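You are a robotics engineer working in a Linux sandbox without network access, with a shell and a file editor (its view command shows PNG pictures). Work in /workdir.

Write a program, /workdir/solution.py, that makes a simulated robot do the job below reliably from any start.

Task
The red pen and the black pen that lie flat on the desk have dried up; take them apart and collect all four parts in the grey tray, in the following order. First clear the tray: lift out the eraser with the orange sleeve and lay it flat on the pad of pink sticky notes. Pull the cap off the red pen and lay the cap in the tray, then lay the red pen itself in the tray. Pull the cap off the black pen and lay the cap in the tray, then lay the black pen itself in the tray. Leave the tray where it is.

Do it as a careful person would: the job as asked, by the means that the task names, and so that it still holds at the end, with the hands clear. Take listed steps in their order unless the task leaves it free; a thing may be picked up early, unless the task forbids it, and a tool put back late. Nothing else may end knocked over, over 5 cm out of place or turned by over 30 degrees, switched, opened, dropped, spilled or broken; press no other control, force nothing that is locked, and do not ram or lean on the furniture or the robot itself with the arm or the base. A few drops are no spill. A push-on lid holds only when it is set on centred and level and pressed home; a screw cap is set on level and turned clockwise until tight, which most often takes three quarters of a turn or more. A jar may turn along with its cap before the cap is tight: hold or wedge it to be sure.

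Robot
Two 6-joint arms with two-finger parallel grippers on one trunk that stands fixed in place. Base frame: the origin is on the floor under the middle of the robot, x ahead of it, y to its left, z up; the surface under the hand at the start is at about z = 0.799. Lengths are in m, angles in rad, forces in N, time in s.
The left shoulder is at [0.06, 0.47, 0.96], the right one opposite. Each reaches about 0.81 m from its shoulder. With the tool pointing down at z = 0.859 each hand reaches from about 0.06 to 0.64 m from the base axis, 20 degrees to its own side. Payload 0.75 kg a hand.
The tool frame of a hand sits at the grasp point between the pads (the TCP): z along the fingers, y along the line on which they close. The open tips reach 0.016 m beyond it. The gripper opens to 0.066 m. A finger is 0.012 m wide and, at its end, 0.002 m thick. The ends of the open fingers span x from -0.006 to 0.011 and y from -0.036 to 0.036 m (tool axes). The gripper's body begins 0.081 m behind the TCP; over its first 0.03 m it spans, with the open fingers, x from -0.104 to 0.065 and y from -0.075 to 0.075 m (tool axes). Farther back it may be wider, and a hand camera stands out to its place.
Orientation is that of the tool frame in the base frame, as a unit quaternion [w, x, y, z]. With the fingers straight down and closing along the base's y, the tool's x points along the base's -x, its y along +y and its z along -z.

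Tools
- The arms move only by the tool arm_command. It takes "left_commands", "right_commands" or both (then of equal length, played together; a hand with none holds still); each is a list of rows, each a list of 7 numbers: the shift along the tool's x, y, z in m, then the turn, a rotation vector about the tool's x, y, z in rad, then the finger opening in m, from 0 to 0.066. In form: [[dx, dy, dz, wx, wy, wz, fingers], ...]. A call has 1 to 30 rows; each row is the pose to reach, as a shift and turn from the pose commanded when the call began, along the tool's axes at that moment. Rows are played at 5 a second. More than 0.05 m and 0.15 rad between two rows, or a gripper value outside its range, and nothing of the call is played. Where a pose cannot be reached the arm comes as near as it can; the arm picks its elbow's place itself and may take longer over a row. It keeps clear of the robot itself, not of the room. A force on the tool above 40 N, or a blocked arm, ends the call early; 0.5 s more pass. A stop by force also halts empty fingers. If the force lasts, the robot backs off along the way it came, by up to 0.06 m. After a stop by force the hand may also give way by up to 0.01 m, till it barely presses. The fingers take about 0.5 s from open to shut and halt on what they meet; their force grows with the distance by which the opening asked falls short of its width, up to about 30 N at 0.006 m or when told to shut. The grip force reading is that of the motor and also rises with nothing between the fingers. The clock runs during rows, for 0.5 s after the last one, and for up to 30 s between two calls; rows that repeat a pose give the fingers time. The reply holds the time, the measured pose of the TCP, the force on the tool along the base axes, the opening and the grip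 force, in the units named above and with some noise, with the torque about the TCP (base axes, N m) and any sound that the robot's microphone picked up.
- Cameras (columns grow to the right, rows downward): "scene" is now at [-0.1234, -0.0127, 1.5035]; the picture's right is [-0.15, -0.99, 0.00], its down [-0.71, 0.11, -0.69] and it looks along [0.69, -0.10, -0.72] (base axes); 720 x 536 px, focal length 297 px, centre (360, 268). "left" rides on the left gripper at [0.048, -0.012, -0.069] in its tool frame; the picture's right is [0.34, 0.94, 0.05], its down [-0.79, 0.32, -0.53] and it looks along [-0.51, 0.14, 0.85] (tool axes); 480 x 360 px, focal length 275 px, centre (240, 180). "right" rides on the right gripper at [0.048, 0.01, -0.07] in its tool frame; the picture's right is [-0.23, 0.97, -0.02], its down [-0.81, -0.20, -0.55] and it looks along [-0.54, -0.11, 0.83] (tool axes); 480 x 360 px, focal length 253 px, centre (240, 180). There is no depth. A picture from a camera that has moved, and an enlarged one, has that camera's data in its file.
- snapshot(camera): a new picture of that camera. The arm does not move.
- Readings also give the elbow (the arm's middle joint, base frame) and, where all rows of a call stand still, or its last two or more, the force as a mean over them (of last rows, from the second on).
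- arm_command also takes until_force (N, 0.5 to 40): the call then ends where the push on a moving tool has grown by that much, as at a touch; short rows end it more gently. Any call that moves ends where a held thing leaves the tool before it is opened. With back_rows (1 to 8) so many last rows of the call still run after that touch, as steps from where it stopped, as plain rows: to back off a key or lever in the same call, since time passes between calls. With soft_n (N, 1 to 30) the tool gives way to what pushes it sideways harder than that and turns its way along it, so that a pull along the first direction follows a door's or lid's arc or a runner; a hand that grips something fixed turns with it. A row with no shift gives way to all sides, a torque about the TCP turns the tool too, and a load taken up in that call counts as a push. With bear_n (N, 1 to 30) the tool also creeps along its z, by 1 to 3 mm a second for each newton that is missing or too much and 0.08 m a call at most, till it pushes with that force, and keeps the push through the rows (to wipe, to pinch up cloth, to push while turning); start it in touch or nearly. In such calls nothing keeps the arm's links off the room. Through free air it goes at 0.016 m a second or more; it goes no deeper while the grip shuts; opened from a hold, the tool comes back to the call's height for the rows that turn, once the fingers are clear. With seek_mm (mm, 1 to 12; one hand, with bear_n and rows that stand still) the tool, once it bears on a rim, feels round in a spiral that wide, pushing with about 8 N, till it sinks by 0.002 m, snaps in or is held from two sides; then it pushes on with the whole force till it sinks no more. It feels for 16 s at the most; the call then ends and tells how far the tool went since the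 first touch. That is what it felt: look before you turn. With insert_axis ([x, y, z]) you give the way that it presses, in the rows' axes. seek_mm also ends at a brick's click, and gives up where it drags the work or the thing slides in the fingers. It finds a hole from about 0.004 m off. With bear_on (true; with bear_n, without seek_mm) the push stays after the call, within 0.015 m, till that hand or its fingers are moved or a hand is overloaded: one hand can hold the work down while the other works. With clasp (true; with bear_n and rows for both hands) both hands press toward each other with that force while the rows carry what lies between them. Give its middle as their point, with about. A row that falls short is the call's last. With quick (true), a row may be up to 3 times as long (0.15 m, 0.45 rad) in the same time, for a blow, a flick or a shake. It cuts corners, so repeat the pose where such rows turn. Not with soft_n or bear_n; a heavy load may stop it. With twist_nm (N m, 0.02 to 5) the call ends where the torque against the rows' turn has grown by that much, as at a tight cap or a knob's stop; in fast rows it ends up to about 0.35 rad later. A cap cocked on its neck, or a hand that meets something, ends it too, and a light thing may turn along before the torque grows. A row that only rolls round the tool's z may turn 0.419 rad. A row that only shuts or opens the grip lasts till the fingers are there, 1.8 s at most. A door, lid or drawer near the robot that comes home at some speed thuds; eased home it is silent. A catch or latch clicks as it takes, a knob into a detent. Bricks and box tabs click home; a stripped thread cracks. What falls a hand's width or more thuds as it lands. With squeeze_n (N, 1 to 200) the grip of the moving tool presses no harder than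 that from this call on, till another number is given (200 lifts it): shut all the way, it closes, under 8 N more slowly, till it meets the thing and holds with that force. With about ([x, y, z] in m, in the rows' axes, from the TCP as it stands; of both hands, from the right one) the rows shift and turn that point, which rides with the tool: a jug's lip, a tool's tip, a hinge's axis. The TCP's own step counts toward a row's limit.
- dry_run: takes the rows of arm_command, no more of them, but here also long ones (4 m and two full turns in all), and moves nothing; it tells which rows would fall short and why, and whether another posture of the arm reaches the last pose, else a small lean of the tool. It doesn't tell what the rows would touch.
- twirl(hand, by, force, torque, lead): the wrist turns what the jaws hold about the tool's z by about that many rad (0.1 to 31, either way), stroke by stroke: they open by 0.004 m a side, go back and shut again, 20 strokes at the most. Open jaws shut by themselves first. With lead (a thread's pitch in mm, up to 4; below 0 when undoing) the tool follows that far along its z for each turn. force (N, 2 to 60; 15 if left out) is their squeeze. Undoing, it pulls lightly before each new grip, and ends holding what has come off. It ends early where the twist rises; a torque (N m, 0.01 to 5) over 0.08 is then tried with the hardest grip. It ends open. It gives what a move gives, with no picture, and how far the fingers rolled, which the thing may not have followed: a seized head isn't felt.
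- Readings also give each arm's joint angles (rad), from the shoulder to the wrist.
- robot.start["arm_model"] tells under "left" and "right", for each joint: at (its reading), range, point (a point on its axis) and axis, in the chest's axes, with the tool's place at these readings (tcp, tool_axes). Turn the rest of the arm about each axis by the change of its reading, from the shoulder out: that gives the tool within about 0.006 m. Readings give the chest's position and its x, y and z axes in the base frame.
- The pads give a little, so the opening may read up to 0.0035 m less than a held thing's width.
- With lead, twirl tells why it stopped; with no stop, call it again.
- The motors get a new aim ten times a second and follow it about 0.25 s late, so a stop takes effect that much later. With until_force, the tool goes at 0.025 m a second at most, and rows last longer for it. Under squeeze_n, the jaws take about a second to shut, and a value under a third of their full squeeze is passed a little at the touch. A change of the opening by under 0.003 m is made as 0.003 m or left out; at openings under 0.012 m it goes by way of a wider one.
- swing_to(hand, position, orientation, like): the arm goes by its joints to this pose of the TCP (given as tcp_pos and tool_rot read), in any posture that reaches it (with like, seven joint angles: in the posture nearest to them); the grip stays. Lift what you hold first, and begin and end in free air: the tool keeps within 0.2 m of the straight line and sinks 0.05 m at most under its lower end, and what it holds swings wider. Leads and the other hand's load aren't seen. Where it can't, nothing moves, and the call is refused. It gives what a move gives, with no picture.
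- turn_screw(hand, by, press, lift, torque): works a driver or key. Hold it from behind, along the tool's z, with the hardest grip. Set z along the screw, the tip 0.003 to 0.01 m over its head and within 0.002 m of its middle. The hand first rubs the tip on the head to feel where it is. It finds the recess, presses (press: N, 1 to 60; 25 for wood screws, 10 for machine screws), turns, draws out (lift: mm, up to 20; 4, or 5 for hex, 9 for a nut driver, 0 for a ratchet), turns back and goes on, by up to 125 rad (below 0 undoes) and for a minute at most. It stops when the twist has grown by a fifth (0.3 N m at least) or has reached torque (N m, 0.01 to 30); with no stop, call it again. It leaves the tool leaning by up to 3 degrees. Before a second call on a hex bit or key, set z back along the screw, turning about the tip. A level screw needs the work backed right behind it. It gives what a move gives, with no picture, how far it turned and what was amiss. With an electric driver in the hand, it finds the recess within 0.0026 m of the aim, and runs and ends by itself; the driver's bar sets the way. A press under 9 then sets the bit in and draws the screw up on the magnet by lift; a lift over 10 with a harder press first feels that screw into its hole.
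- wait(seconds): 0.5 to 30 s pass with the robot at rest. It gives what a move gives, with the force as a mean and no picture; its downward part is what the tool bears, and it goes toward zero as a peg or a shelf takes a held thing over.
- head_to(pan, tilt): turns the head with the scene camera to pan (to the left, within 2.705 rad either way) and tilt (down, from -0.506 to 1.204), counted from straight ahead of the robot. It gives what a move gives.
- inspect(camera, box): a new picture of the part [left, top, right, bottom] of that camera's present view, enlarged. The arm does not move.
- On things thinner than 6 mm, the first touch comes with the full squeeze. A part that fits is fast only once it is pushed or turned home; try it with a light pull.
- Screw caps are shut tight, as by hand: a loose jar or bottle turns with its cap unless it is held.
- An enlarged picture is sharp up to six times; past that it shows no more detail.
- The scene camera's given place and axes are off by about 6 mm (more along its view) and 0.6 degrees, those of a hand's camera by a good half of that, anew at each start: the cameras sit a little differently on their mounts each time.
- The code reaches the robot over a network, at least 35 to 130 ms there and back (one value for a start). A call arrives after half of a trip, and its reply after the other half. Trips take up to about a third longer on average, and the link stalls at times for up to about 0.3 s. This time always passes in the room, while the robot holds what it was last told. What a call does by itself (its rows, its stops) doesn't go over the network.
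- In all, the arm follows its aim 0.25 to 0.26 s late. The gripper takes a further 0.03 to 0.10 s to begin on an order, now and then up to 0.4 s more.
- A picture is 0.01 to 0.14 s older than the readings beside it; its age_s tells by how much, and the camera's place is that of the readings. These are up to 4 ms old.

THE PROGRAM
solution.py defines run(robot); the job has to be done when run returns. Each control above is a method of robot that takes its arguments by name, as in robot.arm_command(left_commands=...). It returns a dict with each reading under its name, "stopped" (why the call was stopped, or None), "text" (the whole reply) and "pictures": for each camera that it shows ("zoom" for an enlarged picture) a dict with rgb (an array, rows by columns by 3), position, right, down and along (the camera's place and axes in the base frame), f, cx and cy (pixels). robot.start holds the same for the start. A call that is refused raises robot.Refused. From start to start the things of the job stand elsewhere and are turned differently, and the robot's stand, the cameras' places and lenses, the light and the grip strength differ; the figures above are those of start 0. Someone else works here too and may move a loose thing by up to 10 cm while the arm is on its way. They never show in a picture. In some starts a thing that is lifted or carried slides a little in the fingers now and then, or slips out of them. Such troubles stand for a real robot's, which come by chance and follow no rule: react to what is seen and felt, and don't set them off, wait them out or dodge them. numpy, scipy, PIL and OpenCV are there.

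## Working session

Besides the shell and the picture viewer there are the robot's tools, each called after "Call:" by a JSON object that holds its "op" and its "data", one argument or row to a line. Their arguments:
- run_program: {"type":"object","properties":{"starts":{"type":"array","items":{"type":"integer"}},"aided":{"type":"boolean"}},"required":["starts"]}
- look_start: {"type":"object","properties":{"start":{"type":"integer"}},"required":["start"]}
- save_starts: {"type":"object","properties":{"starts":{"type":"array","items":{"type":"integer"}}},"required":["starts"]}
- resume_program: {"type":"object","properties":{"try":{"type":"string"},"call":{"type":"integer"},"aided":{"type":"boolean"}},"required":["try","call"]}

Start 0 reads:
t: 0.0
left_tcp_pos: [0.3408, 0.0958, 0.9972]
left_tool_rot: [-0.004, 0.001, 1.0, 0.006]
left_contact_force: [0.0, 0.9, 1.2]
left_wrist_torque: [0.0, 0.03, 0.01]
left_width: 0.0659
left_gripper_force: 0.0
left_joint angles: [0.927, 0.398, 0.0, 1.227, 0.0, 1.531, 0.925]
left_elbow: [0.1629, 0.3328, 1.2128]
right_tcp_pos: [0.3124, -0.1676, 1.0459]
right_tool_rot: [-0.004, 0.0, 1.0, -0.004]
right_contact_force: [-0.1, 0.7, 0.1]
right_wrist_torque: [-0.05, 0.05, 0.01]
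right_width: 0.0659
right_gripper_force: 0.0
right_joint angles: [0.874, 0.124, 0.0, 1.461, 0.0, 1.567, 0.873]
right_elbow: [0.1219, -0.3959, 1.25]
chest position: [-0.0, -0.0002, 0.9599]
chest axes: [[1.0, -0.0003, 0.0], [0.0003, 1.0, 0.0], [0.0, 0.0, 1.0]]
head pan, tilt: [-0.15, 0.803]
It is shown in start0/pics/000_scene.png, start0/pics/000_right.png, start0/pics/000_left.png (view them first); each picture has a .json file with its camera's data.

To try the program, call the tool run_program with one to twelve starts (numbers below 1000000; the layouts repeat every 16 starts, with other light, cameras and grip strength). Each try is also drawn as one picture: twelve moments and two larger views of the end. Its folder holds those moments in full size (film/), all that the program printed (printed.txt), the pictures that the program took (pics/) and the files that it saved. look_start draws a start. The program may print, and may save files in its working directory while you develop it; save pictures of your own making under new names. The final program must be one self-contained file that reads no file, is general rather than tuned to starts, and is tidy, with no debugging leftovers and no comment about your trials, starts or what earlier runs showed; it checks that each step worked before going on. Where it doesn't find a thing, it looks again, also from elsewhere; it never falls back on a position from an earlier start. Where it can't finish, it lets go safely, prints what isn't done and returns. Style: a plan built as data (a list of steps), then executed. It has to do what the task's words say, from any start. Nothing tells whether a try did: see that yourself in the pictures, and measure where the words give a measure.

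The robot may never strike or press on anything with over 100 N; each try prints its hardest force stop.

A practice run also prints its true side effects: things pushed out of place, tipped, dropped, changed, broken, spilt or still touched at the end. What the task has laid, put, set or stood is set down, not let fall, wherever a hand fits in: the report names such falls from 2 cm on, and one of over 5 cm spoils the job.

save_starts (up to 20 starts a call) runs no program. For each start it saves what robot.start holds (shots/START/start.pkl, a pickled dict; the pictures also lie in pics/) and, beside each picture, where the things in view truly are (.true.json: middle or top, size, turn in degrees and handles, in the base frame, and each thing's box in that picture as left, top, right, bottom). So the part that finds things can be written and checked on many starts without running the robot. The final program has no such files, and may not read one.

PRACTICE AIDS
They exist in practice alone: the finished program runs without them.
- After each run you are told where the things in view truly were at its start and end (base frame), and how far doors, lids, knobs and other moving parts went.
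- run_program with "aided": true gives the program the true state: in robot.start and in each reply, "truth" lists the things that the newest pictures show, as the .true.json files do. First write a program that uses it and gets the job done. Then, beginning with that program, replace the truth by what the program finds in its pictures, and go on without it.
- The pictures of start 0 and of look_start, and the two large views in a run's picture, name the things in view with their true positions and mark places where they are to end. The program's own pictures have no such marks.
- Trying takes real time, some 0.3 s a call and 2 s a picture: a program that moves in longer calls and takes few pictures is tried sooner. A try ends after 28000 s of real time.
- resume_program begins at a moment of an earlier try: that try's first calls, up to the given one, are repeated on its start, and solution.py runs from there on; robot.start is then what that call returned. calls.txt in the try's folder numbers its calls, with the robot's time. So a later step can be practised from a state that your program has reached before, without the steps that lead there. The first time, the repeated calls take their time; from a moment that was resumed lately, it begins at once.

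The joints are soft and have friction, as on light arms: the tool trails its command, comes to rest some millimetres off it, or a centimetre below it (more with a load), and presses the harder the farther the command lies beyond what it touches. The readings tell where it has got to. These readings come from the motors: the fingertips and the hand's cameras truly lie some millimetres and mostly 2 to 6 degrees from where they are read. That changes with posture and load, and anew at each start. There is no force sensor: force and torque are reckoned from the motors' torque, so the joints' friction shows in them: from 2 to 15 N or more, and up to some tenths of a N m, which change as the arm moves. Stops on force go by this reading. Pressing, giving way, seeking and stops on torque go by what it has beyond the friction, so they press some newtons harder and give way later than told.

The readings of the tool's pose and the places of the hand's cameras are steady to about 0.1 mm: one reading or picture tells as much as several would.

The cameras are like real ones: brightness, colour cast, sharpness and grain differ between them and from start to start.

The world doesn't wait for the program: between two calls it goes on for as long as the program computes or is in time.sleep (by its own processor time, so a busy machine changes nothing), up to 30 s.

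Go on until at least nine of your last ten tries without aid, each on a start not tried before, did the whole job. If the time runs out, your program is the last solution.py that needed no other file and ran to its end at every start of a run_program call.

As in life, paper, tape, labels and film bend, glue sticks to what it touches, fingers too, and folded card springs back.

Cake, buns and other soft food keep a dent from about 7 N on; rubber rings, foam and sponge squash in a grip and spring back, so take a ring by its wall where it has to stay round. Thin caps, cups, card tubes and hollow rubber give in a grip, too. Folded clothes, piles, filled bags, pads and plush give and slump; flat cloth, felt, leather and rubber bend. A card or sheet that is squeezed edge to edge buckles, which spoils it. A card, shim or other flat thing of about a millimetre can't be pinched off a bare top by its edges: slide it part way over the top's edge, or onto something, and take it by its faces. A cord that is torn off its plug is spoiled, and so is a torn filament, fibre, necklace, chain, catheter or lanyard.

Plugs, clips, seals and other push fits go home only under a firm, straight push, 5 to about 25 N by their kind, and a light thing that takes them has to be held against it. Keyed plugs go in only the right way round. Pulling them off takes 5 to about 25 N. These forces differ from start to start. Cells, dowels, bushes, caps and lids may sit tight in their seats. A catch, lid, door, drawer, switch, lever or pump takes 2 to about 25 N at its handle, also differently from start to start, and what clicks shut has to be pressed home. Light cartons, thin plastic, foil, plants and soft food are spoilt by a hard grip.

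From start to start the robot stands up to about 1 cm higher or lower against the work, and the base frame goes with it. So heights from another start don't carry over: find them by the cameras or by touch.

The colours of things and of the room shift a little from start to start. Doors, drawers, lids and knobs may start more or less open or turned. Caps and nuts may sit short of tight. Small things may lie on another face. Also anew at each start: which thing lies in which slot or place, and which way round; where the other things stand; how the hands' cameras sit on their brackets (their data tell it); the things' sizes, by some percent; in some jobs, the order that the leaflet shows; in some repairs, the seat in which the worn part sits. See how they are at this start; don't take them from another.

```bash
cd /workdir; ls -laR . | head -50; cat start0/pics/*.json; nproc; free -g; python3 -c "import cv2, scipy, numpy; print(cv2.__version__, scipy.__version__, numpy.__version__)"; pip list 2>/dev/null
```

```text
.:
total 16
drwxr-xr-x  4 agent agent 4096 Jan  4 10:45 .
drwxr-xr-x 22 root  root  4096 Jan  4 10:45 ..
drwxr-xr-x  2 agent agent 4096 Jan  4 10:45 pics
drwxr-xr-x  3 agent agent 4096 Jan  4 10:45 start0

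./pics:
total 8
drwxr-xr-x 2 agent agent 4096 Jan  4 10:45 .
drwxr-xr-x 4 agent agent 4096 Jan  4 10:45 ..

./start0:
total 12
drwxr-xr-x 3 agent agent 4096 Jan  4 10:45 .
drwxr-xr-x 4 agent agent 4096 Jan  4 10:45 ..
drwxr-xr-x 2 agent agent 4096 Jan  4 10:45 pics

./start0/pics:
total 1004
drwxr-xr-x 2 agent agent   4096 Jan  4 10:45 .
drwxr-xr-x 3 agent agent   4096 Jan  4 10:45 ..
-rw-r--r-- 1 agent agent    198 Jan  1  1970 000_left.json
-rw-r--r-- 1 agent agent 209228 Jan  1  1970 000_left.png
-rw-r--r-- 1 agent agent    199 Jan  1  1970 000_right.json
-rw-r--r-- 1 agent agent 212640 Jan  1  1970 000_right.png
-rw-r--r-- 1 agent agent    200 Jan  1  1970 000_scene.json
-rw-r--r-- 1 agent agent 578288 Jan  1  1970 000_scene.png
{"position": [0.2932, 0.0825, 1.0669], "right": [-0.3431, 0.9386, -0.0361], "down": [0.7929, 0.3101, 0.5246], "along": [0.5036, 0.1513, -0.8506], "f": 275.2, "cx": 240.0, "cy": 180.0, "age_s": 0.02}{"position": [0.2649, -0.157, 1.1171], "right": [0.2258, 0.9741, 0.0117], "down": [0.8124, -0.1948, 0.5497], "along": [0.5377, -0.1146, -0.8353], "f": 252.6, "cx": 240.0, "cy": 180.0, "age_s": 0.034}{"position": [-0.1234, -0.0127, 1.5035], "right": [-0.1501, -0.9887, 0.0], "down": [-0.7111, 0.108, -0.6948], "along": [0.6869, -0.1043, -0.7192], "f": 297.0, "cx": 360.0, "cy": 268.0, "age_s": 0.019}2
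               total        used        free      shared  buff/cache   available
Mem:               3           0           3           0           0           3
Swap:              0           0           0
4.12.0 1.16.1 2.3.5
```

View /workdir/start0/pics/000_scene.png

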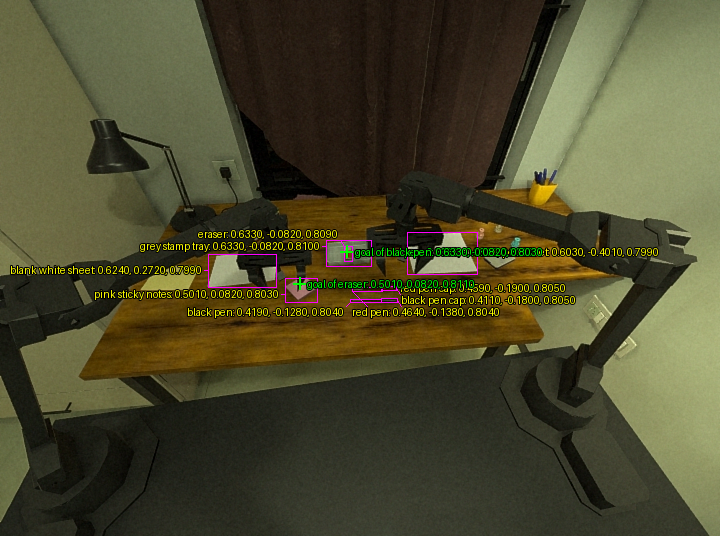

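View /workdir/start0/pics/000_right.png

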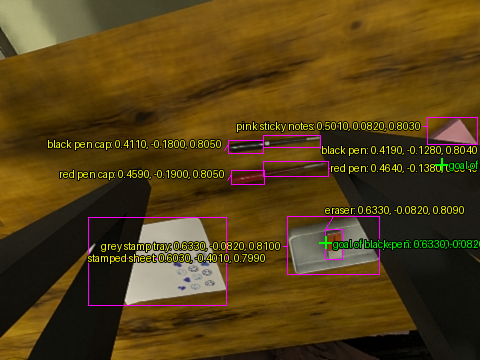

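View /workdir/start0/pics/000_left.png

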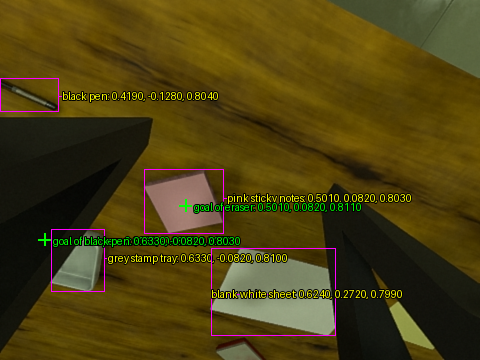

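Call:
{"op": "save_starts", "data": {
  "starts": [0,1,2,3,4,5,6,7,8,9,10,11,12,13,14,15,16,17,18,19]
}}

```text
shots/0: start.pkl, pics/000_scene.true.json, pics/000_right.true.json, pics/000_left.true.json
shots/1: start.pkl, pics/000_scene.true.json, pics/000_right.true.json, pics/000_left.true.json
shots/2: start.pkl, pics/000_scene.true.json, pics/000_right.true.json, pics/000_left.true.json
shots/3: start.pkl, pics/000_scene.true.json, pics/000_right.true.json, pics/000_left.true.json
shots/4: start.pkl, pics/000_scene.true.json, pics/000_right.true.json, pics/000_left.true.json
shots/5: start.pkl, pics/000_scene.true.json, pics/000_right.true.json, pics/000_left.true.json
shots/6: start.pkl, pics/000_scene.true.json, pics/000_right.true.json, pics/000_left.true.json
shots/7: start.pkl, pics/000_scene.true.json, pics/000_right.true.json, pics/000_left.true.json
shots/8: start.pkl, pics/000_scene.true.json, pics/000_right.true.json, pics/000_left.true.json
shots/9: start.pkl, pics/000_scene.true.json, pics/000_right.true.json, pics/000_left.true.json
shots/10: start.pkl, pics/000_scene.true.json, pics/000_right.true.json, pics/000_left.true.json
shots/11: start.pkl, pics/000_scene.true.json, pics/000_right.true.json, pics/000_left.true.json
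shots/12: start.pkl, pics/000_scene.true.json, pics/000_right.true.json, pics/000_left.true.json
shots/13: start.pkl, pics/000_scene.true.json, pics/000_right.true.json, pics/000_left.true.json
shots/14: start.pkl, pics/000_scene.true.json, pics/000_right.true.json, pics/000_left.true.json
shots/15: start.pkl, pics/000_scene.true.json, pics/000_right.true.json, pics/000_left.true.json
shots/16: start.pkl, pics/000_scene.true.json, pics/000_right.true.json, pics/000_left.true.json
shots/17: start.pkl, pics/000_scene.true.json, pics/000_right.true.json, pics/000_left.true.json
shots/18: start.pkl, pics/000_scene.true.json, pics/000_right.true.json, pics/000_left.true.json
shots/19: start.pkl, pics/000_scene.true.json, pics/000_right.true.json, pics/000_left.true.json
```

```bash
cd /workdir; ls shots/0/pics; cat shots/0/pics/000_scene.true.json; echo; python3 -c "
import pickle
d=pickle.load(open('shots/0/start.pkl','rb'))
for k,v in d.items():
    if k=='pictures':
        for c,p in v.items(): print(c,{a:(b if a!='rgb' else b.shape) for a,b in p.items()})
    else: print(k,':',v)
"
```

```text
000_left.json
000_left.png
000_left.true.json
000_right.json
000_right.png
000_right.true.json
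000_scene.json
000_scene.png
000_scene.true.json
{"time_s": 0.0, "things": [{"name": "eraser", "centre": [0.633, -0.082, 0.809], "size": [0.066, 0.023, 0.012], "yaw": -2.0, "tilt": 0, "foot_top_z": [0.803, 0.815], "box": [344, 246, 352, 261]}, {"name": "pink sticky notes", "centre": [0.501, 0.082, 0.803], "size": [0.071, 0.071, 0.009], "yaw": -146.0, "tilt": 0, "foot_top_z": [0.799, 0.808], "box": [285, 278, 317, 302]}, {"name": "red pen", "centre": [0.464, -0.138, 0.804], "size": [0.008, 0.008, 0.13], "yaw": -6.0, "tilt": 89, "foot_top_z": [0.799, 0.809], "box": [352, 287, 382, 291]}, {"name": "grey stamp tray", "centre": [0.633, -0.082, 0.81], "size": [0.1, 0.15, 0.022], "yaw": -2.0, "tilt": 0, "foot_top_z": [0.799, 0.821], "box": [326, 240, 371, 266]}, {"name": "grey stamp tray", "top": [0.633, -0.082, 0.803], "size": [0.094, 0.144], "yaw": -2.0}, {"name": "black pen", "centre": [0.419, -0.128, 0.804], "size": [0.008, 0.008, 0.13], "yaw": -10.0, "tilt": 89, "foot_top_z": [0.799, 0.809], "box": [350, 299, 381, 302]}, {"name": "black pen cap", "centre": [0.411, -0.18, 0.805], "size": [0.013, 0.012, 0.046], "yaw": -10.0, "tilt": 89, "foot_top_z": [0.799, 0.812], "box": [381, 298, 397, 302]}, {"name": "red pen cap", "centre": [0.459, -0.19, 0.805], "size": [0.013, 0.012, 0.046], "yaw": -6.0, "tilt": 89, "foot_top_z": [0.799, 0.812], "box": [381, 286, 396, 290]}, {"name": "blank white sheet", "centre": [0.624, 0.272, 0.799], "corners": [[0.698, 0.166, 0.799], [0.699, 0.376, 0.799], [0.551, 0.377, 0.802], [0.55, 0.167, 0.802]], "top_z": 0.802, "own_corners": [[0.551, 0.377, 0.802], [0.55, 0.167, 0.802], [0.698, 0.166, 0.799], [0.699, 0.376, 0.799]], "lies_open": 1.0, "box": [208, 254, 276, 287]}, {"name": "stamped sheet", "centre": [0.603, -0.401, 0.799], "corners": [[0.712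, -0.303, 0.799], [0.513, -0.288, 0.801], [0.492, -0.5, 0.799], [0.696, -0.517, 0.802]], "top_z": 0.802, "own_corners": [[0.513, -0.288, 0.801], [0.492, -0.5, 0.799], [0.696, -0.517, 0.802], [0.712, -0.303, 0.799]], "lies_open": 1.0, "box": [407, 232, 477, 274]}]}
stopped : None
text : t: 0.0
left_tcp_pos: [0.3408, 0.0958, 0.9972]
left_tool_rot: [-0.004, 0.001, 1.0, 0.006]
left_contact_force: [0.0, 0.9, 1.2]
left_wrist_torque: [0.0, 0.03, 0.01]
left_width: 0.0659
left_gripper_force: 0.0
left_joint angles: [0.927, 0.398, 0.0, 1.227, 0.0, 1.531, 0.925]
left_elbow: [0.1629, 0.3328, 1.2128]
right_tcp_pos: [0.3124, -0.1676, 1.0459]
right_tool_rot: [-0.004, 0.0, 1.0, -0.004]
right_contact_force: [-0.1, 0.7, 0.1]
right_wrist_torque: [-0.05, 0.05, 0.01]
right_width: 0.0659
right_gripper_force: 0.0
right_joint angles: [0.874, 0.124, 0.0, 1.461, 0.0, 1.567, 0.873]
right_elbow: [0.1219, -0.3959, 1.25]
chest position: [-0.0, -0.0002, 0.9599]
chest axes: [[1.0, -0.0003, 0.0], [0.0003, 1.0, 0.0], [0.0, 0.0, 1.0]]
head pan, tilt: [-0.15, 0.803]
t : 0.0
left_tcp_pos : [0.3408, 0.0958, 0.9972]
left_tool_rot : [-0.004, 0.001, 1.0, 0.006]
left_contact_force : [0.0, 0.9, 1.2]
left_wrist_torque : [0.0, 0.03, 0.01]
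left_width : 0.0659
left_gripper_force : 0.0
left_joint angles : [0.927, 0.398, 0.0, 1.227, 0.0, 1.531, 0.925]
left_elbow : [0.1629, 0.3328, 1.2128]
right_tcp_pos : [0.3124, -0.1676, 1.0459]
right_tool_rot : [-0.004, 0.0, 1.0, -0.004]
right_contact_force : [-0.1, 0.7, 0.1]
right_wrist_torque : [-0.05, 0.05, 0.01]
right_width : 0.0659
right_gripper_force : 0.0
right_joint angles : [0.874, 0.124, 0.0, 1.461, 0.0, 1.567, 0.873]
right_elbow : [0.1219, -0.3959, 1.25]
chest position : [-0.0, -0.0002, 0.9599]
chest axes : [[1.0, -0.0003, 0.0], [0.0003, 1.0, 0.0], [0.0, 0.0, 1.0]]
head pan, tilt : [-0.15, 0.803]
scene {'position': array([-0.1234, -0.0127,  1.5035]), 'right': array([-0.1501, -0.9887,  0.    ]), 'down': array([-0.7111,  0.108 , -0.6948]), 'along': array([ 0.6869, -0.1043, -0.7192]), 'f': 297.0, 'cx': 360.0, 'cy': 268.0, 'age_s': 0.019, 'rgb': (536, 720, 3)}
right {'position': array([ 0.2649, -0.157 ,  1.1171]), 'right': array([0.2258, 0.9741, 0.0117]), 'down': array([ 0.8124, -0.1948,  0.5497]), 'along': array([ 0.5377, -0.1146, -0.8353]), 'f': 252.6, 'cx': 240.0, 'cy': 180.0, 'age_s': 0.034, 'rgb': (360, 480, 3)}
left {'position': array([0.2932, 0.0825, 1.0669]), 'right': array([-0.3431,  0.9386, -0.0361]), 'down': array([0.7929, 0.3101, 0.5246]), 'along': array([ 0.5036,  0.1513, -0.8506]), 'f': 275.2, 'cx': 240.0, 'cy': 180.0, 'age_s': 0.02, 'rgb': (360, 480, 3)}
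arm_model : {'left': {'at': [0.92712, 0.39863, 0.00017, 1.22732, -0.0007, 1.53083, 0.92572], 'range': [[-3.05433, 3.05433], [-1.81514, 1.22173], [0.0, 0.0], [0.03491, 3.10669], [-3.05433, 3.05433], [-1.8326, 2.19911], [-3.05433, 3.05433]], 'point': [[0.06, 0.47, -0.0481], [0.06, 0.47, 0.0], [0.06, 0.47, 0.0], [0.1628, 0.333, 0.2534], [0.2827, 0.1732, 0.2424], [0.3426, 0.0934, 0.2369], [0.3417, 0.0947, 0.1321]], 'axis': [[0.0, 0.0, -1.0], [0.7999, 0.6002, 0.0], [0.0, 0.0, 0.0], [0.7999, 0.6002, 0.0], [-0.5993, 0.7987, 0.0551], [0.7999, 0.6001, 0.0006], [0.0086, -0.0124, 0.9999]], 'slides': [False, False, False, False, False, False, False], 'tcp': [0.341, 0.0958, 0.0371], 'tool_axes': [[-1.0, 0.0006, 0.0078], [0.0007, 0.9999, 0.0124], [-0.0078, 0.0124, -0.9999]]}, 'right': {'at': [0.87511, 0.12462, 0.0, 1.46171, 0.00052, 1.56765, 0.87336], 'range': [[-3.05433, 3.05433], [-1.81514, 1.22173], [0.0, 0.0], [0.03491, 3.10669], [-3.05433, 3.05433], [-1.8326, 2.19911], [-3.05433, 3.05433]], 'point': [[0.06, -0.47, -0.048], [0.06, -0.47, 0.0], [0.06, -0.47, 0.0], [0.1218, -0.396, 0.2903], [0.2499, -0.2425, 0.2872], [0.314, -0.1658, 0.2856], [0.3131, -0.1667, 0.1809]], 'axis': [[0.0, 0.0, 1.0], [-0.7677, 0.6409, 0.0], [0.0, 0.0, 0.0], [-0.7677, 0.6409, 0.0], [0.6408, 0.7676, -0.0154], [-0.7677, 0.6409, 0.0005], [-0.0082, -0.009, -0.9999]], 'slides': [False, False, False, False, False, False, False], 'tcp': [0.3124, -0.1676, 0.0859], 'tool_axes': [[-1.0, -0.001, 0.0074], [-0.001, 1.0, -0.009], [-0.0074, -0.009, -0.9999]]}}
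```

```bash
cd /workdir; python3 -c "
import pickle,json
for s in range(20):
    d=pickle.load(open(f'shots/{s}/start.pkl','rb'))
    t=json.load(open(f'shots/{s}/pics/000_scene.true.json'))
    print(s,d['left_tcp_pos'],d['right_tcp_pos'],d['head pan, tilt'] if 'head pan, tilt' in d else '', [round(p['f']) for p in d['pictures'].values()])
    
print(type(t))
"
```

```text
0 [0.3408, 0.0958, 0.9972] [0.3124, -0.1676, 1.0459] [-0.15, 0.803] [297, 253, 275]
1 [0.2621, 0.1244, 1.0804] [0.3255, -0.14, 1.0374] [0.072, 0.883] [332, 227, 246]
2 [0.3427, 0.0885, 0.9801] [0.3824, -0.169, 0.981] [-0.155, 0.618] [269, 228, 232]
3 [0.2608, 0.1281, 1.098] [0.2757, -0.0907, 1.0921] [0.358, 0.874] [346, 272, 260]
4 [0.3502, 0.0505, 0.9619] [0.4035, -0.2894, 1.0094] [-0.002, 0.768] [281, 224, 256]
5 [0.2782, 0.082, 1.0741] [0.3072, -0.1772, 1.0683] [0.264, 0.874] [347, 264, 245]
6 [0.4022, 0.1156, 0.9672] [0.4101, -0.3264, 1.0147] [-0.333, 0.998] [319, 248, 262]
7 [0.3687, 0.1983, 1.0413] [0.3225, -0.1463, 1.052] [-0.134, 0.785] [370, 220, 259]
8 [0.4334, 0.3882, 1.0223] [0.3496, -0.0568, 0.9798] [0.215, 0.623] [270, 265, 237]
9 [0.3404, 0.0962, 1.0002] [0.3573, -0.2186, 1.0321] [-0.009, 0.754] [271, 258, 241]
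10 [0.3419, 0.0912, 0.9778] [0.3288, -0.1316, 1.0013] [0.065, 0.77] [352, 240, 229]
11 [0.3252, 0.1404, 1.0519] [0.2702, -0.1052, 1.0654] [-0.051, 1.056] [288, 267, 268]
12 [0.4269, 0.2499, 1.0146] [0.2771, -0.0844, 1.0531] [0.297, 0.86] [272, 269, 227]
13 [0.3329, 0.1215, 1.0279] [0.3502, -0.2286, 1.04] [0.246, 0.932] [326, 229, 226]
14 [0.3994, 0.3092, 1.0553] [0.3439, -0.0824, 0.9686] [0.41, 0.806] [283, 249, 270]
15 [0.3511, 0.0451, 1.013] [0.4007, -0.3036, 1.033] [0.229, 0.848] [286, 259, 252]
16 [0.3425, 0.0896, 0.9706] [0.3422, -0.2414, 1.0843] [-0.021, 0.744] [363, 253, 238]
17 [0.2695, 0.1076, 1.0808] [0.3697, -0.1954, 1.035] [0.12, 0.649] [276, 226, 221]
18 [0.3298, 0.1294, 1.0342] [0.3754, -0.1838, 1.0058] [-0.007, 0.661] [319, 262, 261]
19 [0.306, 0.1797, 1.0652] [0.2722, -0.1007, 1.062] [0.182, 0.668] [322, 227, 258]
<class 'dict'>
```

```bash
cd /workdir; cat > tr.py <<'E'
import json,glob
def truth(s):
    out={}
    for c in ['left','right','scene']:
        t=json.load(open(f'shots/{s}/pics/000_{c}.true.json'))
        for th in t['things']:
            if 'centre' in th: out[th['name']]=th
    return out
E
python3 -c "
from tr import *
for s in range(20):
    t=truth(s)
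    print('---',s)
    for n,th in sorted(t.items()):
        print('  ',n,th['centre'],th.get('size'),th.get('yaw'),th.get('tilt'),th.get('foot_top_z'))
"
python3 -c "
from PIL import Image
for k in range(4):
    W=Image.new('RGB',(1440,1072))
    for i in range(4):
        W.paste(Image.open(f'shots/{k*4+i}/pics/000_scene.png'),((i%2)*720,(i//2)*536))
    W.save(f'/tmp/m{k}.png')
"
```

```text
--- 0
   black pen [0.419, -0.128, 0.804] [0.008, 0.008, 0.13] -10.0 89 [0.799, 0.809]
   black pen cap [0.411, -0.18, 0.805] [0.013, 0.012, 0.046] -10.0 89 [0.799, 0.812]
   blank white sheet [0.624, 0.272, 0.799] None None None None
   eraser [0.633, -0.082, 0.809] [0.066, 0.023, 0.012] -2.0 0 [0.803, 0.815]
   grey stamp tray [0.633, -0.082, 0.81] [0.1, 0.15, 0.022] -2.0 0 [0.799, 0.821]
   pink sticky notes [0.501, 0.082, 0.803] [0.071, 0.071, 0.009] -146.0 0 [0.799, 0.808]
   red pen [0.464, -0.138, 0.804] [0.008, 0.008, 0.13] -6.0 89 [0.799, 0.809]
   red pen cap [0.459, -0.19, 0.805] [0.013, 0.012, 0.046] -6.0 89 [0.799, 0.812]
   stamped sheet [0.603, -0.401, 0.799] None None None None
--- 1
   black pen [0.381, -0.084, 0.809] [0.008, 0.008, 0.13] 12.0 89 [0.804, 0.815]
   black pen cap [0.392, -0.135, 0.81] [0.013, 0.012, 0.046] 12.0 89 [0.804, 0.817]
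   eraser [0.595, -0.019, 0.813] [0.058, 0.02, 0.011] 19.0 0 [0.808, 0.819]
   grey stamp tray [0.595, -0.019, 0.815] [0.1, 0.15, 0.022] 19.0 0 [0.804, 0.826]
   pink sticky notes [0.422, 0.062, 0.809] [0.075, 0.075, 0.01] -59.0 0 [0.804, 0.814]
   red pen [0.452, -0.08, 0.809] [0.008, 0.008, 0.13] -8.0 89 [0.804, 0.815]
   red pen cap [0.446, -0.131, 0.81] [0.013, 0.012, 0.046] -8.0 89 [0.804, 0.817]
   stamped sheet [0.618, -0.332, 0.804] None None None None
--- 2
   black pen [0.413, -0.099, 0.814] [0.008, 0.008, 0.13] -9.0 89 [0.808, 0.819]
   black pen cap [0.405, -0.15, 0.815] [0.013, 0.012, 0.046] -9.0 89 [0.808, 0.821]
   blank white sheet [0.606, 0.31, 0.809] None None None None
   eraser [0.608, -0.045, 0.818] [0.062, 0.022, 0.011] -19.0 0 [0.812, 0.823]
   grey stamp tray [0.608, -0.045, 0.819] [0.1, 0.15, 0.022] -19.0 0 [0.808, 0.83]
   pink sticky notes [0.434, 0.116, 0.813] [0.079, 0.079, 0.01] -80.0 0 [0.808, 0.819]
   red pen [0.484, -0.108, 0.814] [0.008, 0.008, 0.13] -12.0 89 [0.808, 0.819]
   red pen cap [0.473, -0.159, 0.815] [0.013, 0.012, 0.046] -12.0 89 [0.808, 0.821]
   stamped sheet [0.611, -0.363, 0.809] None None None None
--- 3
   black pen [0.377, -0.046, 0.807] [0.008, 0.008, 0.13] -11.0 89 [0.801, 0.812]
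   black pen cap [0.367, -0.097, 0.808] [0.013, 0.012, 0.046] -11.0 89 [0.801, 0.814]
   eraser [0.586, 0.0, 0.811] [0.065, 0.023, 0.011] -11.0 0 [0.805, 0.816]
   grey stamp tray [0.586, 0.0, 0.812] [0.1, 0.15, 0.022] -11.0 0 [0.801, 0.823]
   pink sticky notes [0.489, 0.169, 0.807] [0.081, 0.081, 0.01] -178.0 0 [0.801, 0.812]
   red pen [0.446, -0.061, 0.807] [0.008, 0.008, 0.13] 2.0 89 [0.801, 0.812]
   red pen cap [0.449, -0.113, 0.808] [0.013, 0.012, 0.046] 2.0 89 [0.801, 0.814]
--- 4
   black pen [0.417, -0.162, 0.796] [0.008, 0.008, 0.13] -4.0 89 [0.791, 0.802]
   black pen cap [0.414, -0.214, 0.798] [0.013, 0.012, 0.046] -4.0 89 [0.791, 0.804]
   blank white sheet [0.638, 0.231, 0.791] None None None None
   cream stamp [0.609, -0.615, 0.81] [0.024, 0.024, 0.032] 146.0 180 [0.794, 0.826]
   cream stamp cap [0.609, -0.615, 0.796] [0.026, 0.026, 0.01] 146.0 180 [0.791, 0.801]
   eraser [0.625, -0.109, 0.801] [0.061, 0.022, 0.012] -5.0 0 [0.795, 0.807]
   grey stamp tray [0.625, -0.109, 0.802] [0.1, 0.15, 0.022] -5.0 0 [0.791, 0.813]
   pink sticky notes [0.478, 0.089, 0.796] [0.074, 0.074, 0.011] 19.0 0 [0.791, 0.802]
   red pen [0.488, -0.166, 0.796] [0.008, 0.008, 0.13] -8.0 89 [0.791, 0.802]
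   red pen cap [0.481, -0.217, 0.798] [0.013, 0.012, 0.046] -8.0 89 [0.791, 0.804]
   stamped sheet [0.592, -0.441, 0.791] None None None None
   violet ink pad [0.509, -0.653, 0.796] [0.088, 0.057, 0.01] -58.0 0 [0.791, 0.801]
   violet ink pad lid [0.508, -0.652, 0.803] None None None None
--- 5
   black pen [0.409, -0.142, 0.804] [0.008, 0.008, 0.13] 8.0 89 [0.798, 0.809]
   black pen cap [0.417, -0.194, 0.805] [0.013, 0.012, 0.046] 8.0 89 [0.798, 0.811]
   eraser [0.616, -0.082, 0.808] [0.058, 0.021, 0.011] 8.0 0 [0.802, 0.813]
   grey stamp tray [0.616, -0.082, 0.809] [0.1, 0.15, 0.022] 8.0 0 [0.798, 0.82]
   pink sticky notes [0.381, 0.205, 0.803] [0.081, 0.081, 0.01] -92.0 0 [0.798, 0.808]
   red pen [0.479, -0.135, 0.804] [0.008, 0.008, 0.13] 4.0 89 [0.798, 0.809]
   red pen cap [0.483, -0.187, 0.805] [0.013, 0.012, 0.046] 4.0 89 [0.798, 0.811]
--- 6
   black pen [0.408, -0.147, 0.802] [0.008, 0.008, 0.13] -11.0 89 [0.797, 0.807]
   black pen cap [0.398, -0.198, 0.803] [0.013, 0.012, 0.046] -11.0 89 [0.797, 0.81]
   blank white sheet [0.613, 0.251, 0.797] None None None None
   cream stamp [0.621, -0.612, 0.816] [0.024, 0.024, 0.032] 88.0 180 [0.8, 0.832]
   eraser [0.605, -0.111, 0.807] [0.066, 0.024, 0.012] 3.0 0 [0.801, 0.813]
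   grey stamp tray [0.605, -0.111, 0.808] [0.1, 0.15, 0.022] 3.0 0 [0.797, 0.819]
   pink sticky notes [0.437, 0.029, 0.802] [0.079, 0.079, 0.01] -33.0 0 [0.797, 0.807]
   red ink pad [0.772, 0.218, 0.802] [0.088, 0.057, 0.01] -111.0 0 [0.797, 0.807]
   red ink pad lid [0.773, 0.219, 0.809] None None None None
   red pen [0.473, -0.147, 0.802] [0.008, 0.008, 0.13] -17.0 89 [0.797, 0.807]
   red pen cap [0.458, -0.197, 0.803] [0.013, 0.012, 0.046] -17.0 89 [0.797, 0.81]
   stamped sheet [0.594, -0.422, 0.797] None None None None
   violet ink pad [0.516, -0.651, 0.802] [0.088, 0.057, 0.01] -115.0 0 [0.797, 0.807]
   violet ink pad lid [0.516, -0.65, 0.809] None None None None
--- 7
   black pen [0.368, -0.082, 0.796] [0.008, 0.008, 0.13] 11.0 89 [0.79, 0.801]
   black pen cap [0.379, -0.133, 0.797] [0.013, 0.012, 0.046] 11.0 89 [0.79, 0.803]
   blank white sheet [0.562, 0.34, 0.79] None None None None
   eraser [0.561, -0.009, 0.8] [0.064, 0.023, 0.012] -19.0 0 [0.794, 0.806]
   grey stamp tray [0.561, -0.009, 0.801] [0.1, 0.15, 0.022] -19.0 0 [0.79, 0.812]
   pink sticky notes [0.416, 0.202, 0.795] [0.072, 0.072, 0.01] -33.0 0 [0.79, 0.8]
   red pen [0.43, -0.084, 0.796] [0.008, 0.008, 0.13] 8.0 89 [0.79, 0.801]
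   red pen cap [0.438, -0.135, 0.797] [0.013, 0.012, 0.046] 8.0 89 [0.79, 0.803]
   stamped sheet [0.568, -0.333, 0.79] None None None None
--- 8
   black pen [0.419, 0.04, 0.815] [0.008, 0.008, 0.13] -14.0 89 [0.809, 0.82]
   black pen cap [0.407, -0.011, 0.816] [0.013, 0.012, 0.046] -14.0 89 [0.809, 0.822]
   blank white sheet [0.653, 0.421, 0.81] None None None None
   eraser [0.639, 0.077, 0.819] [0.065, 0.023, 0.012] -8.0 0 [0.813, 0.825]
   grey stamp tray [0.639, 0.077, 0.82] [0.1, 0.15, 0.022] -8.0 0 [0.809, 0.831]
   pink sticky notes [0.401, 0.309, 0.814] [0.072, 0.072, 0.009] -117.0 0 [0.809, 0.819]
   red ink pad [0.797, 0.371, 0.814] [0.088, 0.057, 0.01] -113.0 0 [0.809, 0.82]
   red ink pad lid [0.797, 0.372, 0.821] None None None None
   red pen [0.477, 0.008, 0.815] [0.008, 0.008, 0.13] 5.0 89 [0.809, 0.82]
   red pen cap [0.482, -0.044, 0.816] [0.013, 0.012, 0.046] 5.0 89 [0.809, 0.822]
   stamped sheet [0.593, -0.25, 0.81] None None None None
   violet ink pad [0.49, -0.445, 0.814] [0.088, 0.057, 0.01] -118.0 0 [0.809, 0.82]
   violet ink pad lid [0.49, -0.444, 0.821] None None None None
   yellow slip [0.655, 0.652, 0.81] None None None None
--- 9
   black pen [0.44, -0.156, 0.804] [0.008, 0.008, 0.13] 22.0 89 [0.798, 0.809]
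   black pen cap [0.46, -0.204, 0.805] [0.013, 0.012, 0.046] 22.0 89 [0.798, 0.811]
   blank white sheet [0.592, 0.264, 0.799] None None None None
   eraser [0.631, -0.096, 0.808] [0.06, 0.021, 0.012] 3.0 0 [0.802, 0.814]
   grey stamp tray [0.631, -0.096, 0.809] [0.1, 0.15, 0.022] 3.0 0 [0.798, 0.82]
   pink sticky notes [0.518, -0.006, 0.804] [0.081, 0.081, 0.011] 95.0 0 [0.798, 0.809]
   red ink pad lid [0.729, 0.206, 0.81] None None None None
   red pen [0.495, -0.163, 0.804] [0.008, 0.008, 0.13] 8.0 89 [0.798, 0.809]
   red pen cap [0.503, -0.214, 0.805] [0.013, 0.012, 0.046] 8.0 89 [0.798, 0.811]
   stamped sheet [0.662, -0.406, 0.799] None None None None
--- 10
   black pen [0.366, -0.102, 0.811] [0.008, 0.008, 0.13] 7.0 89 [0.805, 0.816]
   black pen cap [0.374, -0.154, 0.812] [0.013, 0.012, 0.046] 7.0 89 [0.805, 0.818]
   blank white sheet [0.581, 0.31, 0.806] None None None None
   eraser [0.598, -0.031, 0.815] [0.065, 0.023, 0.011] -6.0 0 [0.809, 0.82]
   grey stamp tray [0.598, -0.031, 0.816] [0.1, 0.15, 0.022] -6.0 0 [0.805, 0.827]
   pink sticky notes [0.304, 0.12, 0.81] [0.082, 0.082, 0.01] -57.0 0 [0.805, 0.815]
   red pen [0.434, -0.093, 0.811] [0.008, 0.008, 0.13] -2.0 89 [0.805, 0.816]
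   red pen cap [0.433, -0.145, 0.812] [0.013, 0.012, 0.046] -2.0 89 [0.805, 0.818]
   stamped sheet [0.581, -0.364, 0.806] None None None None
--- 11
   black pen [0.373, -0.063, 0.8] [0.008, 0.008, 0.13] -13.0 89 [0.795, 0.806]
   black pen cap [0.362, -0.114, 0.802] [0.013, 0.012, 0.046] -13.0 89 [0.795, 0.808]
   blank white sheet [0.551, 0.35, 0.795] None None None None
   eraser [0.568, 0.003, 0.805] [0.062, 0.022, 0.012] 17.0 0 [0.799, 0.811]
   grey stamp tray [0.568, 0.003, 0.806] [0.1, 0.15, 0.022] 17.0 0 [0.795, 0.817]
   pink sticky notes [0.425, 0.15, 0.8] [0.074, 0.074, 0.01] -180.0 0 [0.795, 0.805]
   red pen [0.443, -0.079, 0.8] [0.008, 0.008, 0.13] 5.0 89 [0.795, 0.806]
   red pen cap [0.448, -0.131, 0.802] [0.013, 0.012, 0.046] 5.0 89 [0.795, 0.808]
--- 12
   black pen [0.47, 0.002, 0.811] [0.008, 0.008, 0.13] 6.0 89 [0.805, 0.816]
   black pen cap [0.476, -0.05, 0.812] [0.013, 0.012, 0.046] 6.0 89 [0.805, 0.818]
   blank white sheet [0.606, 0.438, 0.806] None None None None
   eraser [0.654, 0.086, 0.815] [0.059, 0.021, 0.011] -2.0 0 [0.809, 0.82]
   grey stamp tray [0.654, 0.086, 0.816] [0.1, 0.15, 0.022] -2.0 0 [0.805, 0.827]
   pink sticky notes [0.428, 0.181, 0.81] [0.074, 0.074, 0.009] -74.0 0 [0.805, 0.815]
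   red ink pad [0.76, 0.405, 0.81] [0.088, 0.057, 0.01] -42.0 0 [0.805, 0.816]
   red ink pad lid [0.759, 0.406, 0.817] None None None None
   red pen [0.536, 0.006, 0.811] [0.008, 0.008, 0.13] 3.0 89 [0.805, 0.816]
   red pen cap [0.539, -0.046, 0.812] [0.013, 0.012, 0.046] 3.0 89 [0.805, 0.818]
--- 13
   black pen [0.389, -0.095, 0.798] [0.008, 0.008, 0.13] -13.0 89 [0.793, 0.804]
   black pen cap [0.378, -0.146, 0.799] [0.013, 0.012, 0.046] -13.0 89 [0.793, 0.806]
   blank white sheet [0.603, 0.293, 0.793] None None None None
   eraser [0.592, -0.062, 0.802] [0.058, 0.021, 0.011] -2.0 0 [0.797, 0.808]
   grey stamp tray [0.592, -0.062, 0.804] [0.1, 0.15, 0.022] -2.0 0 [0.793, 0.815]
   pink sticky notes [0.346, 0.123, 0.798] [0.078, 0.078, 0.011] 169.0 0 [0.793, 0.803]
   red pen [0.463, -0.113, 0.798] [0.008, 0.008, 0.13] -16.0 89 [0.793, 0.804]
   red pen cap [0.45, -0.163, 0.799] [0.013, 0.012, 0.046] -16.0 89 [0.793, 0.806]
   stamped sheet [0.574, -0.38, 0.793] None None None None
   violet ink pad [0.488, -0.557, 0.798] [0.088, 0.057, 0.01] -96.0 0 [0.793, 0.803]
   violet ink pad lid [0.487, -0.556, 0.805] None None None None
--- 14
   black pen [0.477, 0.043, 0.803] [0.008, 0.008, 0.13] -4.0 89 [0.797, 0.808]
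   black pen cap [0.474, -0.009, 0.804] [0.013, 0.012, 0.046] -4.0 89 [0.797, 0.81]
   blank white sheet [0.626, 0.483, 0.798] None None None None
   eraser [0.675, 0.131, 0.807] [0.059, 0.021, 0.011] 24.0 0 [0.801, 0.812]
   grey stamp tray [0.675, 0.131, 0.808] [0.1, 0.15, 0.022] 24.0 0 [0.797, 0.819]
   pink sticky notes [0.629, 0.298, 0.803] [0.08, 0.08, 0.011] -105.0 0 [0.797, 0.808]
   red pen [0.527, 0.055, 0.803] [0.008, 0.008, 0.13] 3.0 89 [0.797, 0.808]
   red pen cap [0.53, 0.003, 0.804] [0.013, 0.012, 0.046] 3.0 89 [0.797, 0.81]
   stamped sheet [0.703, -0.186, 0.798] None None None None
--- 15
   black pen [0.456, -0.212, 0.81] [0.008, 0.008, 0.13] 9.0 89 [0.805, 0.816]
   black pen cap [0.465, -0.264, 0.812] [0.013, 0.012, 0.046] 9.0 89 [0.805, 0.818]
   blank white sheet [0.598, 0.236, 0.805] None None None None
   eraser [0.661, -0.108, 0.815] [0.066, 0.023, 0.012] -10.0 0 [0.809, 0.821]
   grey stamp tray [0.661, -0.108, 0.816] [0.1, 0.15, 0.022] -10.0 0 [0.805, 0.827]
   pink sticky notes [0.388, 0.113, 0.81] [0.08, 0.08, 0.01] -68.0 0 [0.805, 0.815]
   red pen [0.525, -0.179, 0.81] [0.008, 0.008, 0.13] -4.0 89 [0.805, 0.816]
   red pen cap [0.522, -0.231, 0.812] [0.013, 0.012, 0.046] -4.0 89 [0.805, 0.818]
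   stamped sheet [0.693, -0.43, 0.805] None None None None
--- 16
   black pen [0.419, -0.128, 0.804] [0.008, 0.008, 0.13] -10.0 89 [0.799, 0.809]
   black pen cap [0.411, -0.18, 0.805] [0.013, 0.012, 0.046] -10.0 89 [0.799, 0.812]
   blank white sheet [0.624, 0.272, 0.799] None None None None
   eraser [0.633, -0.082, 0.809] [0.066, 0.023, 0.012] -2.0 0 [0.803, 0.815]
   grey stamp tray [0.633, -0.082, 0.81] [0.1, 0.15, 0.022] -2.0 0 [0.799, 0.821]
   pink sticky notes [0.501, 0.082, 0.803] [0.071, 0.071, 0.009] -146.0 0 [0.799, 0.808]
   red pen [0.464, -0.138, 0.804] [0.008, 0.008, 0.13] -6.0 89 [0.799, 0.809]
   red pen cap [0.459, -0.19, 0.805] [0.013, 0.012, 0.046] -6.0 89 [0.799, 0.812]
   stamped sheet [0.603, -0.401, 0.799] None None None None
--- 17
   black pen [0.381, -0.084, 0.809] [0.008, 0.008, 0.13] 12.0 89 [0.804, 0.815]
   black pen cap [0.392, -0.135, 0.81] [0.013, 0.012, 0.046] 12.0 89 [0.804, 0.817]
   eraser [0.595, -0.019, 0.813] [0.058, 0.02, 0.011] 19.0 0 [0.808, 0.819]
   grey stamp tray [0.595, -0.019, 0.815] [0.1, 0.15, 0.022] 19.0 0 [0.804, 0.826]
   pink sticky notes [0.422, 0.062, 0.809] [0.075, 0.075, 0.01] -59.0 0 [0.804, 0.814]
   red pen [0.452, -0.08, 0.809] [0.008, 0.008, 0.13] -8.0 89 [0.804, 0.815]
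   red pen cap [0.446, -0.131, 0.81] [0.013, 0.012, 0.046] -8.0 89 [0.804, 0.817]
   stamped sheet [0.618, -0.333, 0.804] None None None None
   violet ink pad [0.553, -0.528, 0.809] [0.088, 0.057, 0.01] -133.0 0 [0.804, 0.814]
   violet ink pad lid [0.553, -0.527, 0.816] None None None None
--- 18
   black pen [0.413, -0.099, 0.814] [0.008, 0.008, 0.13] -9.0 89 [0.808, 0.819]
   black pen cap [0.405, -0.15, 0.815] [0.013, 0.012, 0.046] -9.0 89 [0.808, 0.821]
   blank white sheet [0.606, 0.31, 0.809] None None None None
   eraser [0.608, -0.045, 0.818] [0.062, 0.022, 0.011] -19.0 0 [0.812, 0.823]
   grey stamp tray [0.608, -0.045, 0.819] [0.1, 0.15, 0.022] -19.0 0 [0.808, 0.83]
   pink sticky notes [0.434, 0.116, 0.813] [0.079, 0.079, 0.01] -80.0 0 [0.808, 0.819]
   red pen [0.484, -0.108, 0.814] [0.008, 0.008, 0.13] -12.0 89 [0.808, 0.819]
   red pen cap [0.473, -0.159, 0.815] [0.013, 0.012, 0.046] -12.0 89 [0.808, 0.821]
   stamped sheet [0.611, -0.363, 0.809] None None None None
--- 19
   black pen [0.377, -0.047, 0.807] [0.008, 0.008, 0.13] -11.0 89 [0.801, 0.812]
   black pen cap [0.367, -0.098, 0.808] [0.013, 0.012, 0.046] -11.0 89 [0.801, 0.814]
   blank white sheet [0.567, 0.358, 0.802] None None None None
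   eraser [0.586, 0.0, 0.811] [0.065, 0.023, 0.011] -11.0 0 [0.805, 0.816]
   grey stamp tray [0.586, 0.0, 0.812] [0.1, 0.15, 0.022] -11.0 0 [0.801, 0.823]
   pink sticky notes [0.489, 0.169, 0.807] [0.081, 0.081, 0.01] -178.0 0 [0.801, 0.812]
   red pen [0.446, -0.062, 0.807] [0.008, 0.008, 0.13] 2.0 89 [0.801, 0.812]
   red pen cap [0.449, -0.113, 0.808] [0.013, 0.012, 0.046] 2.0 89 [0.801, 0.814]
```

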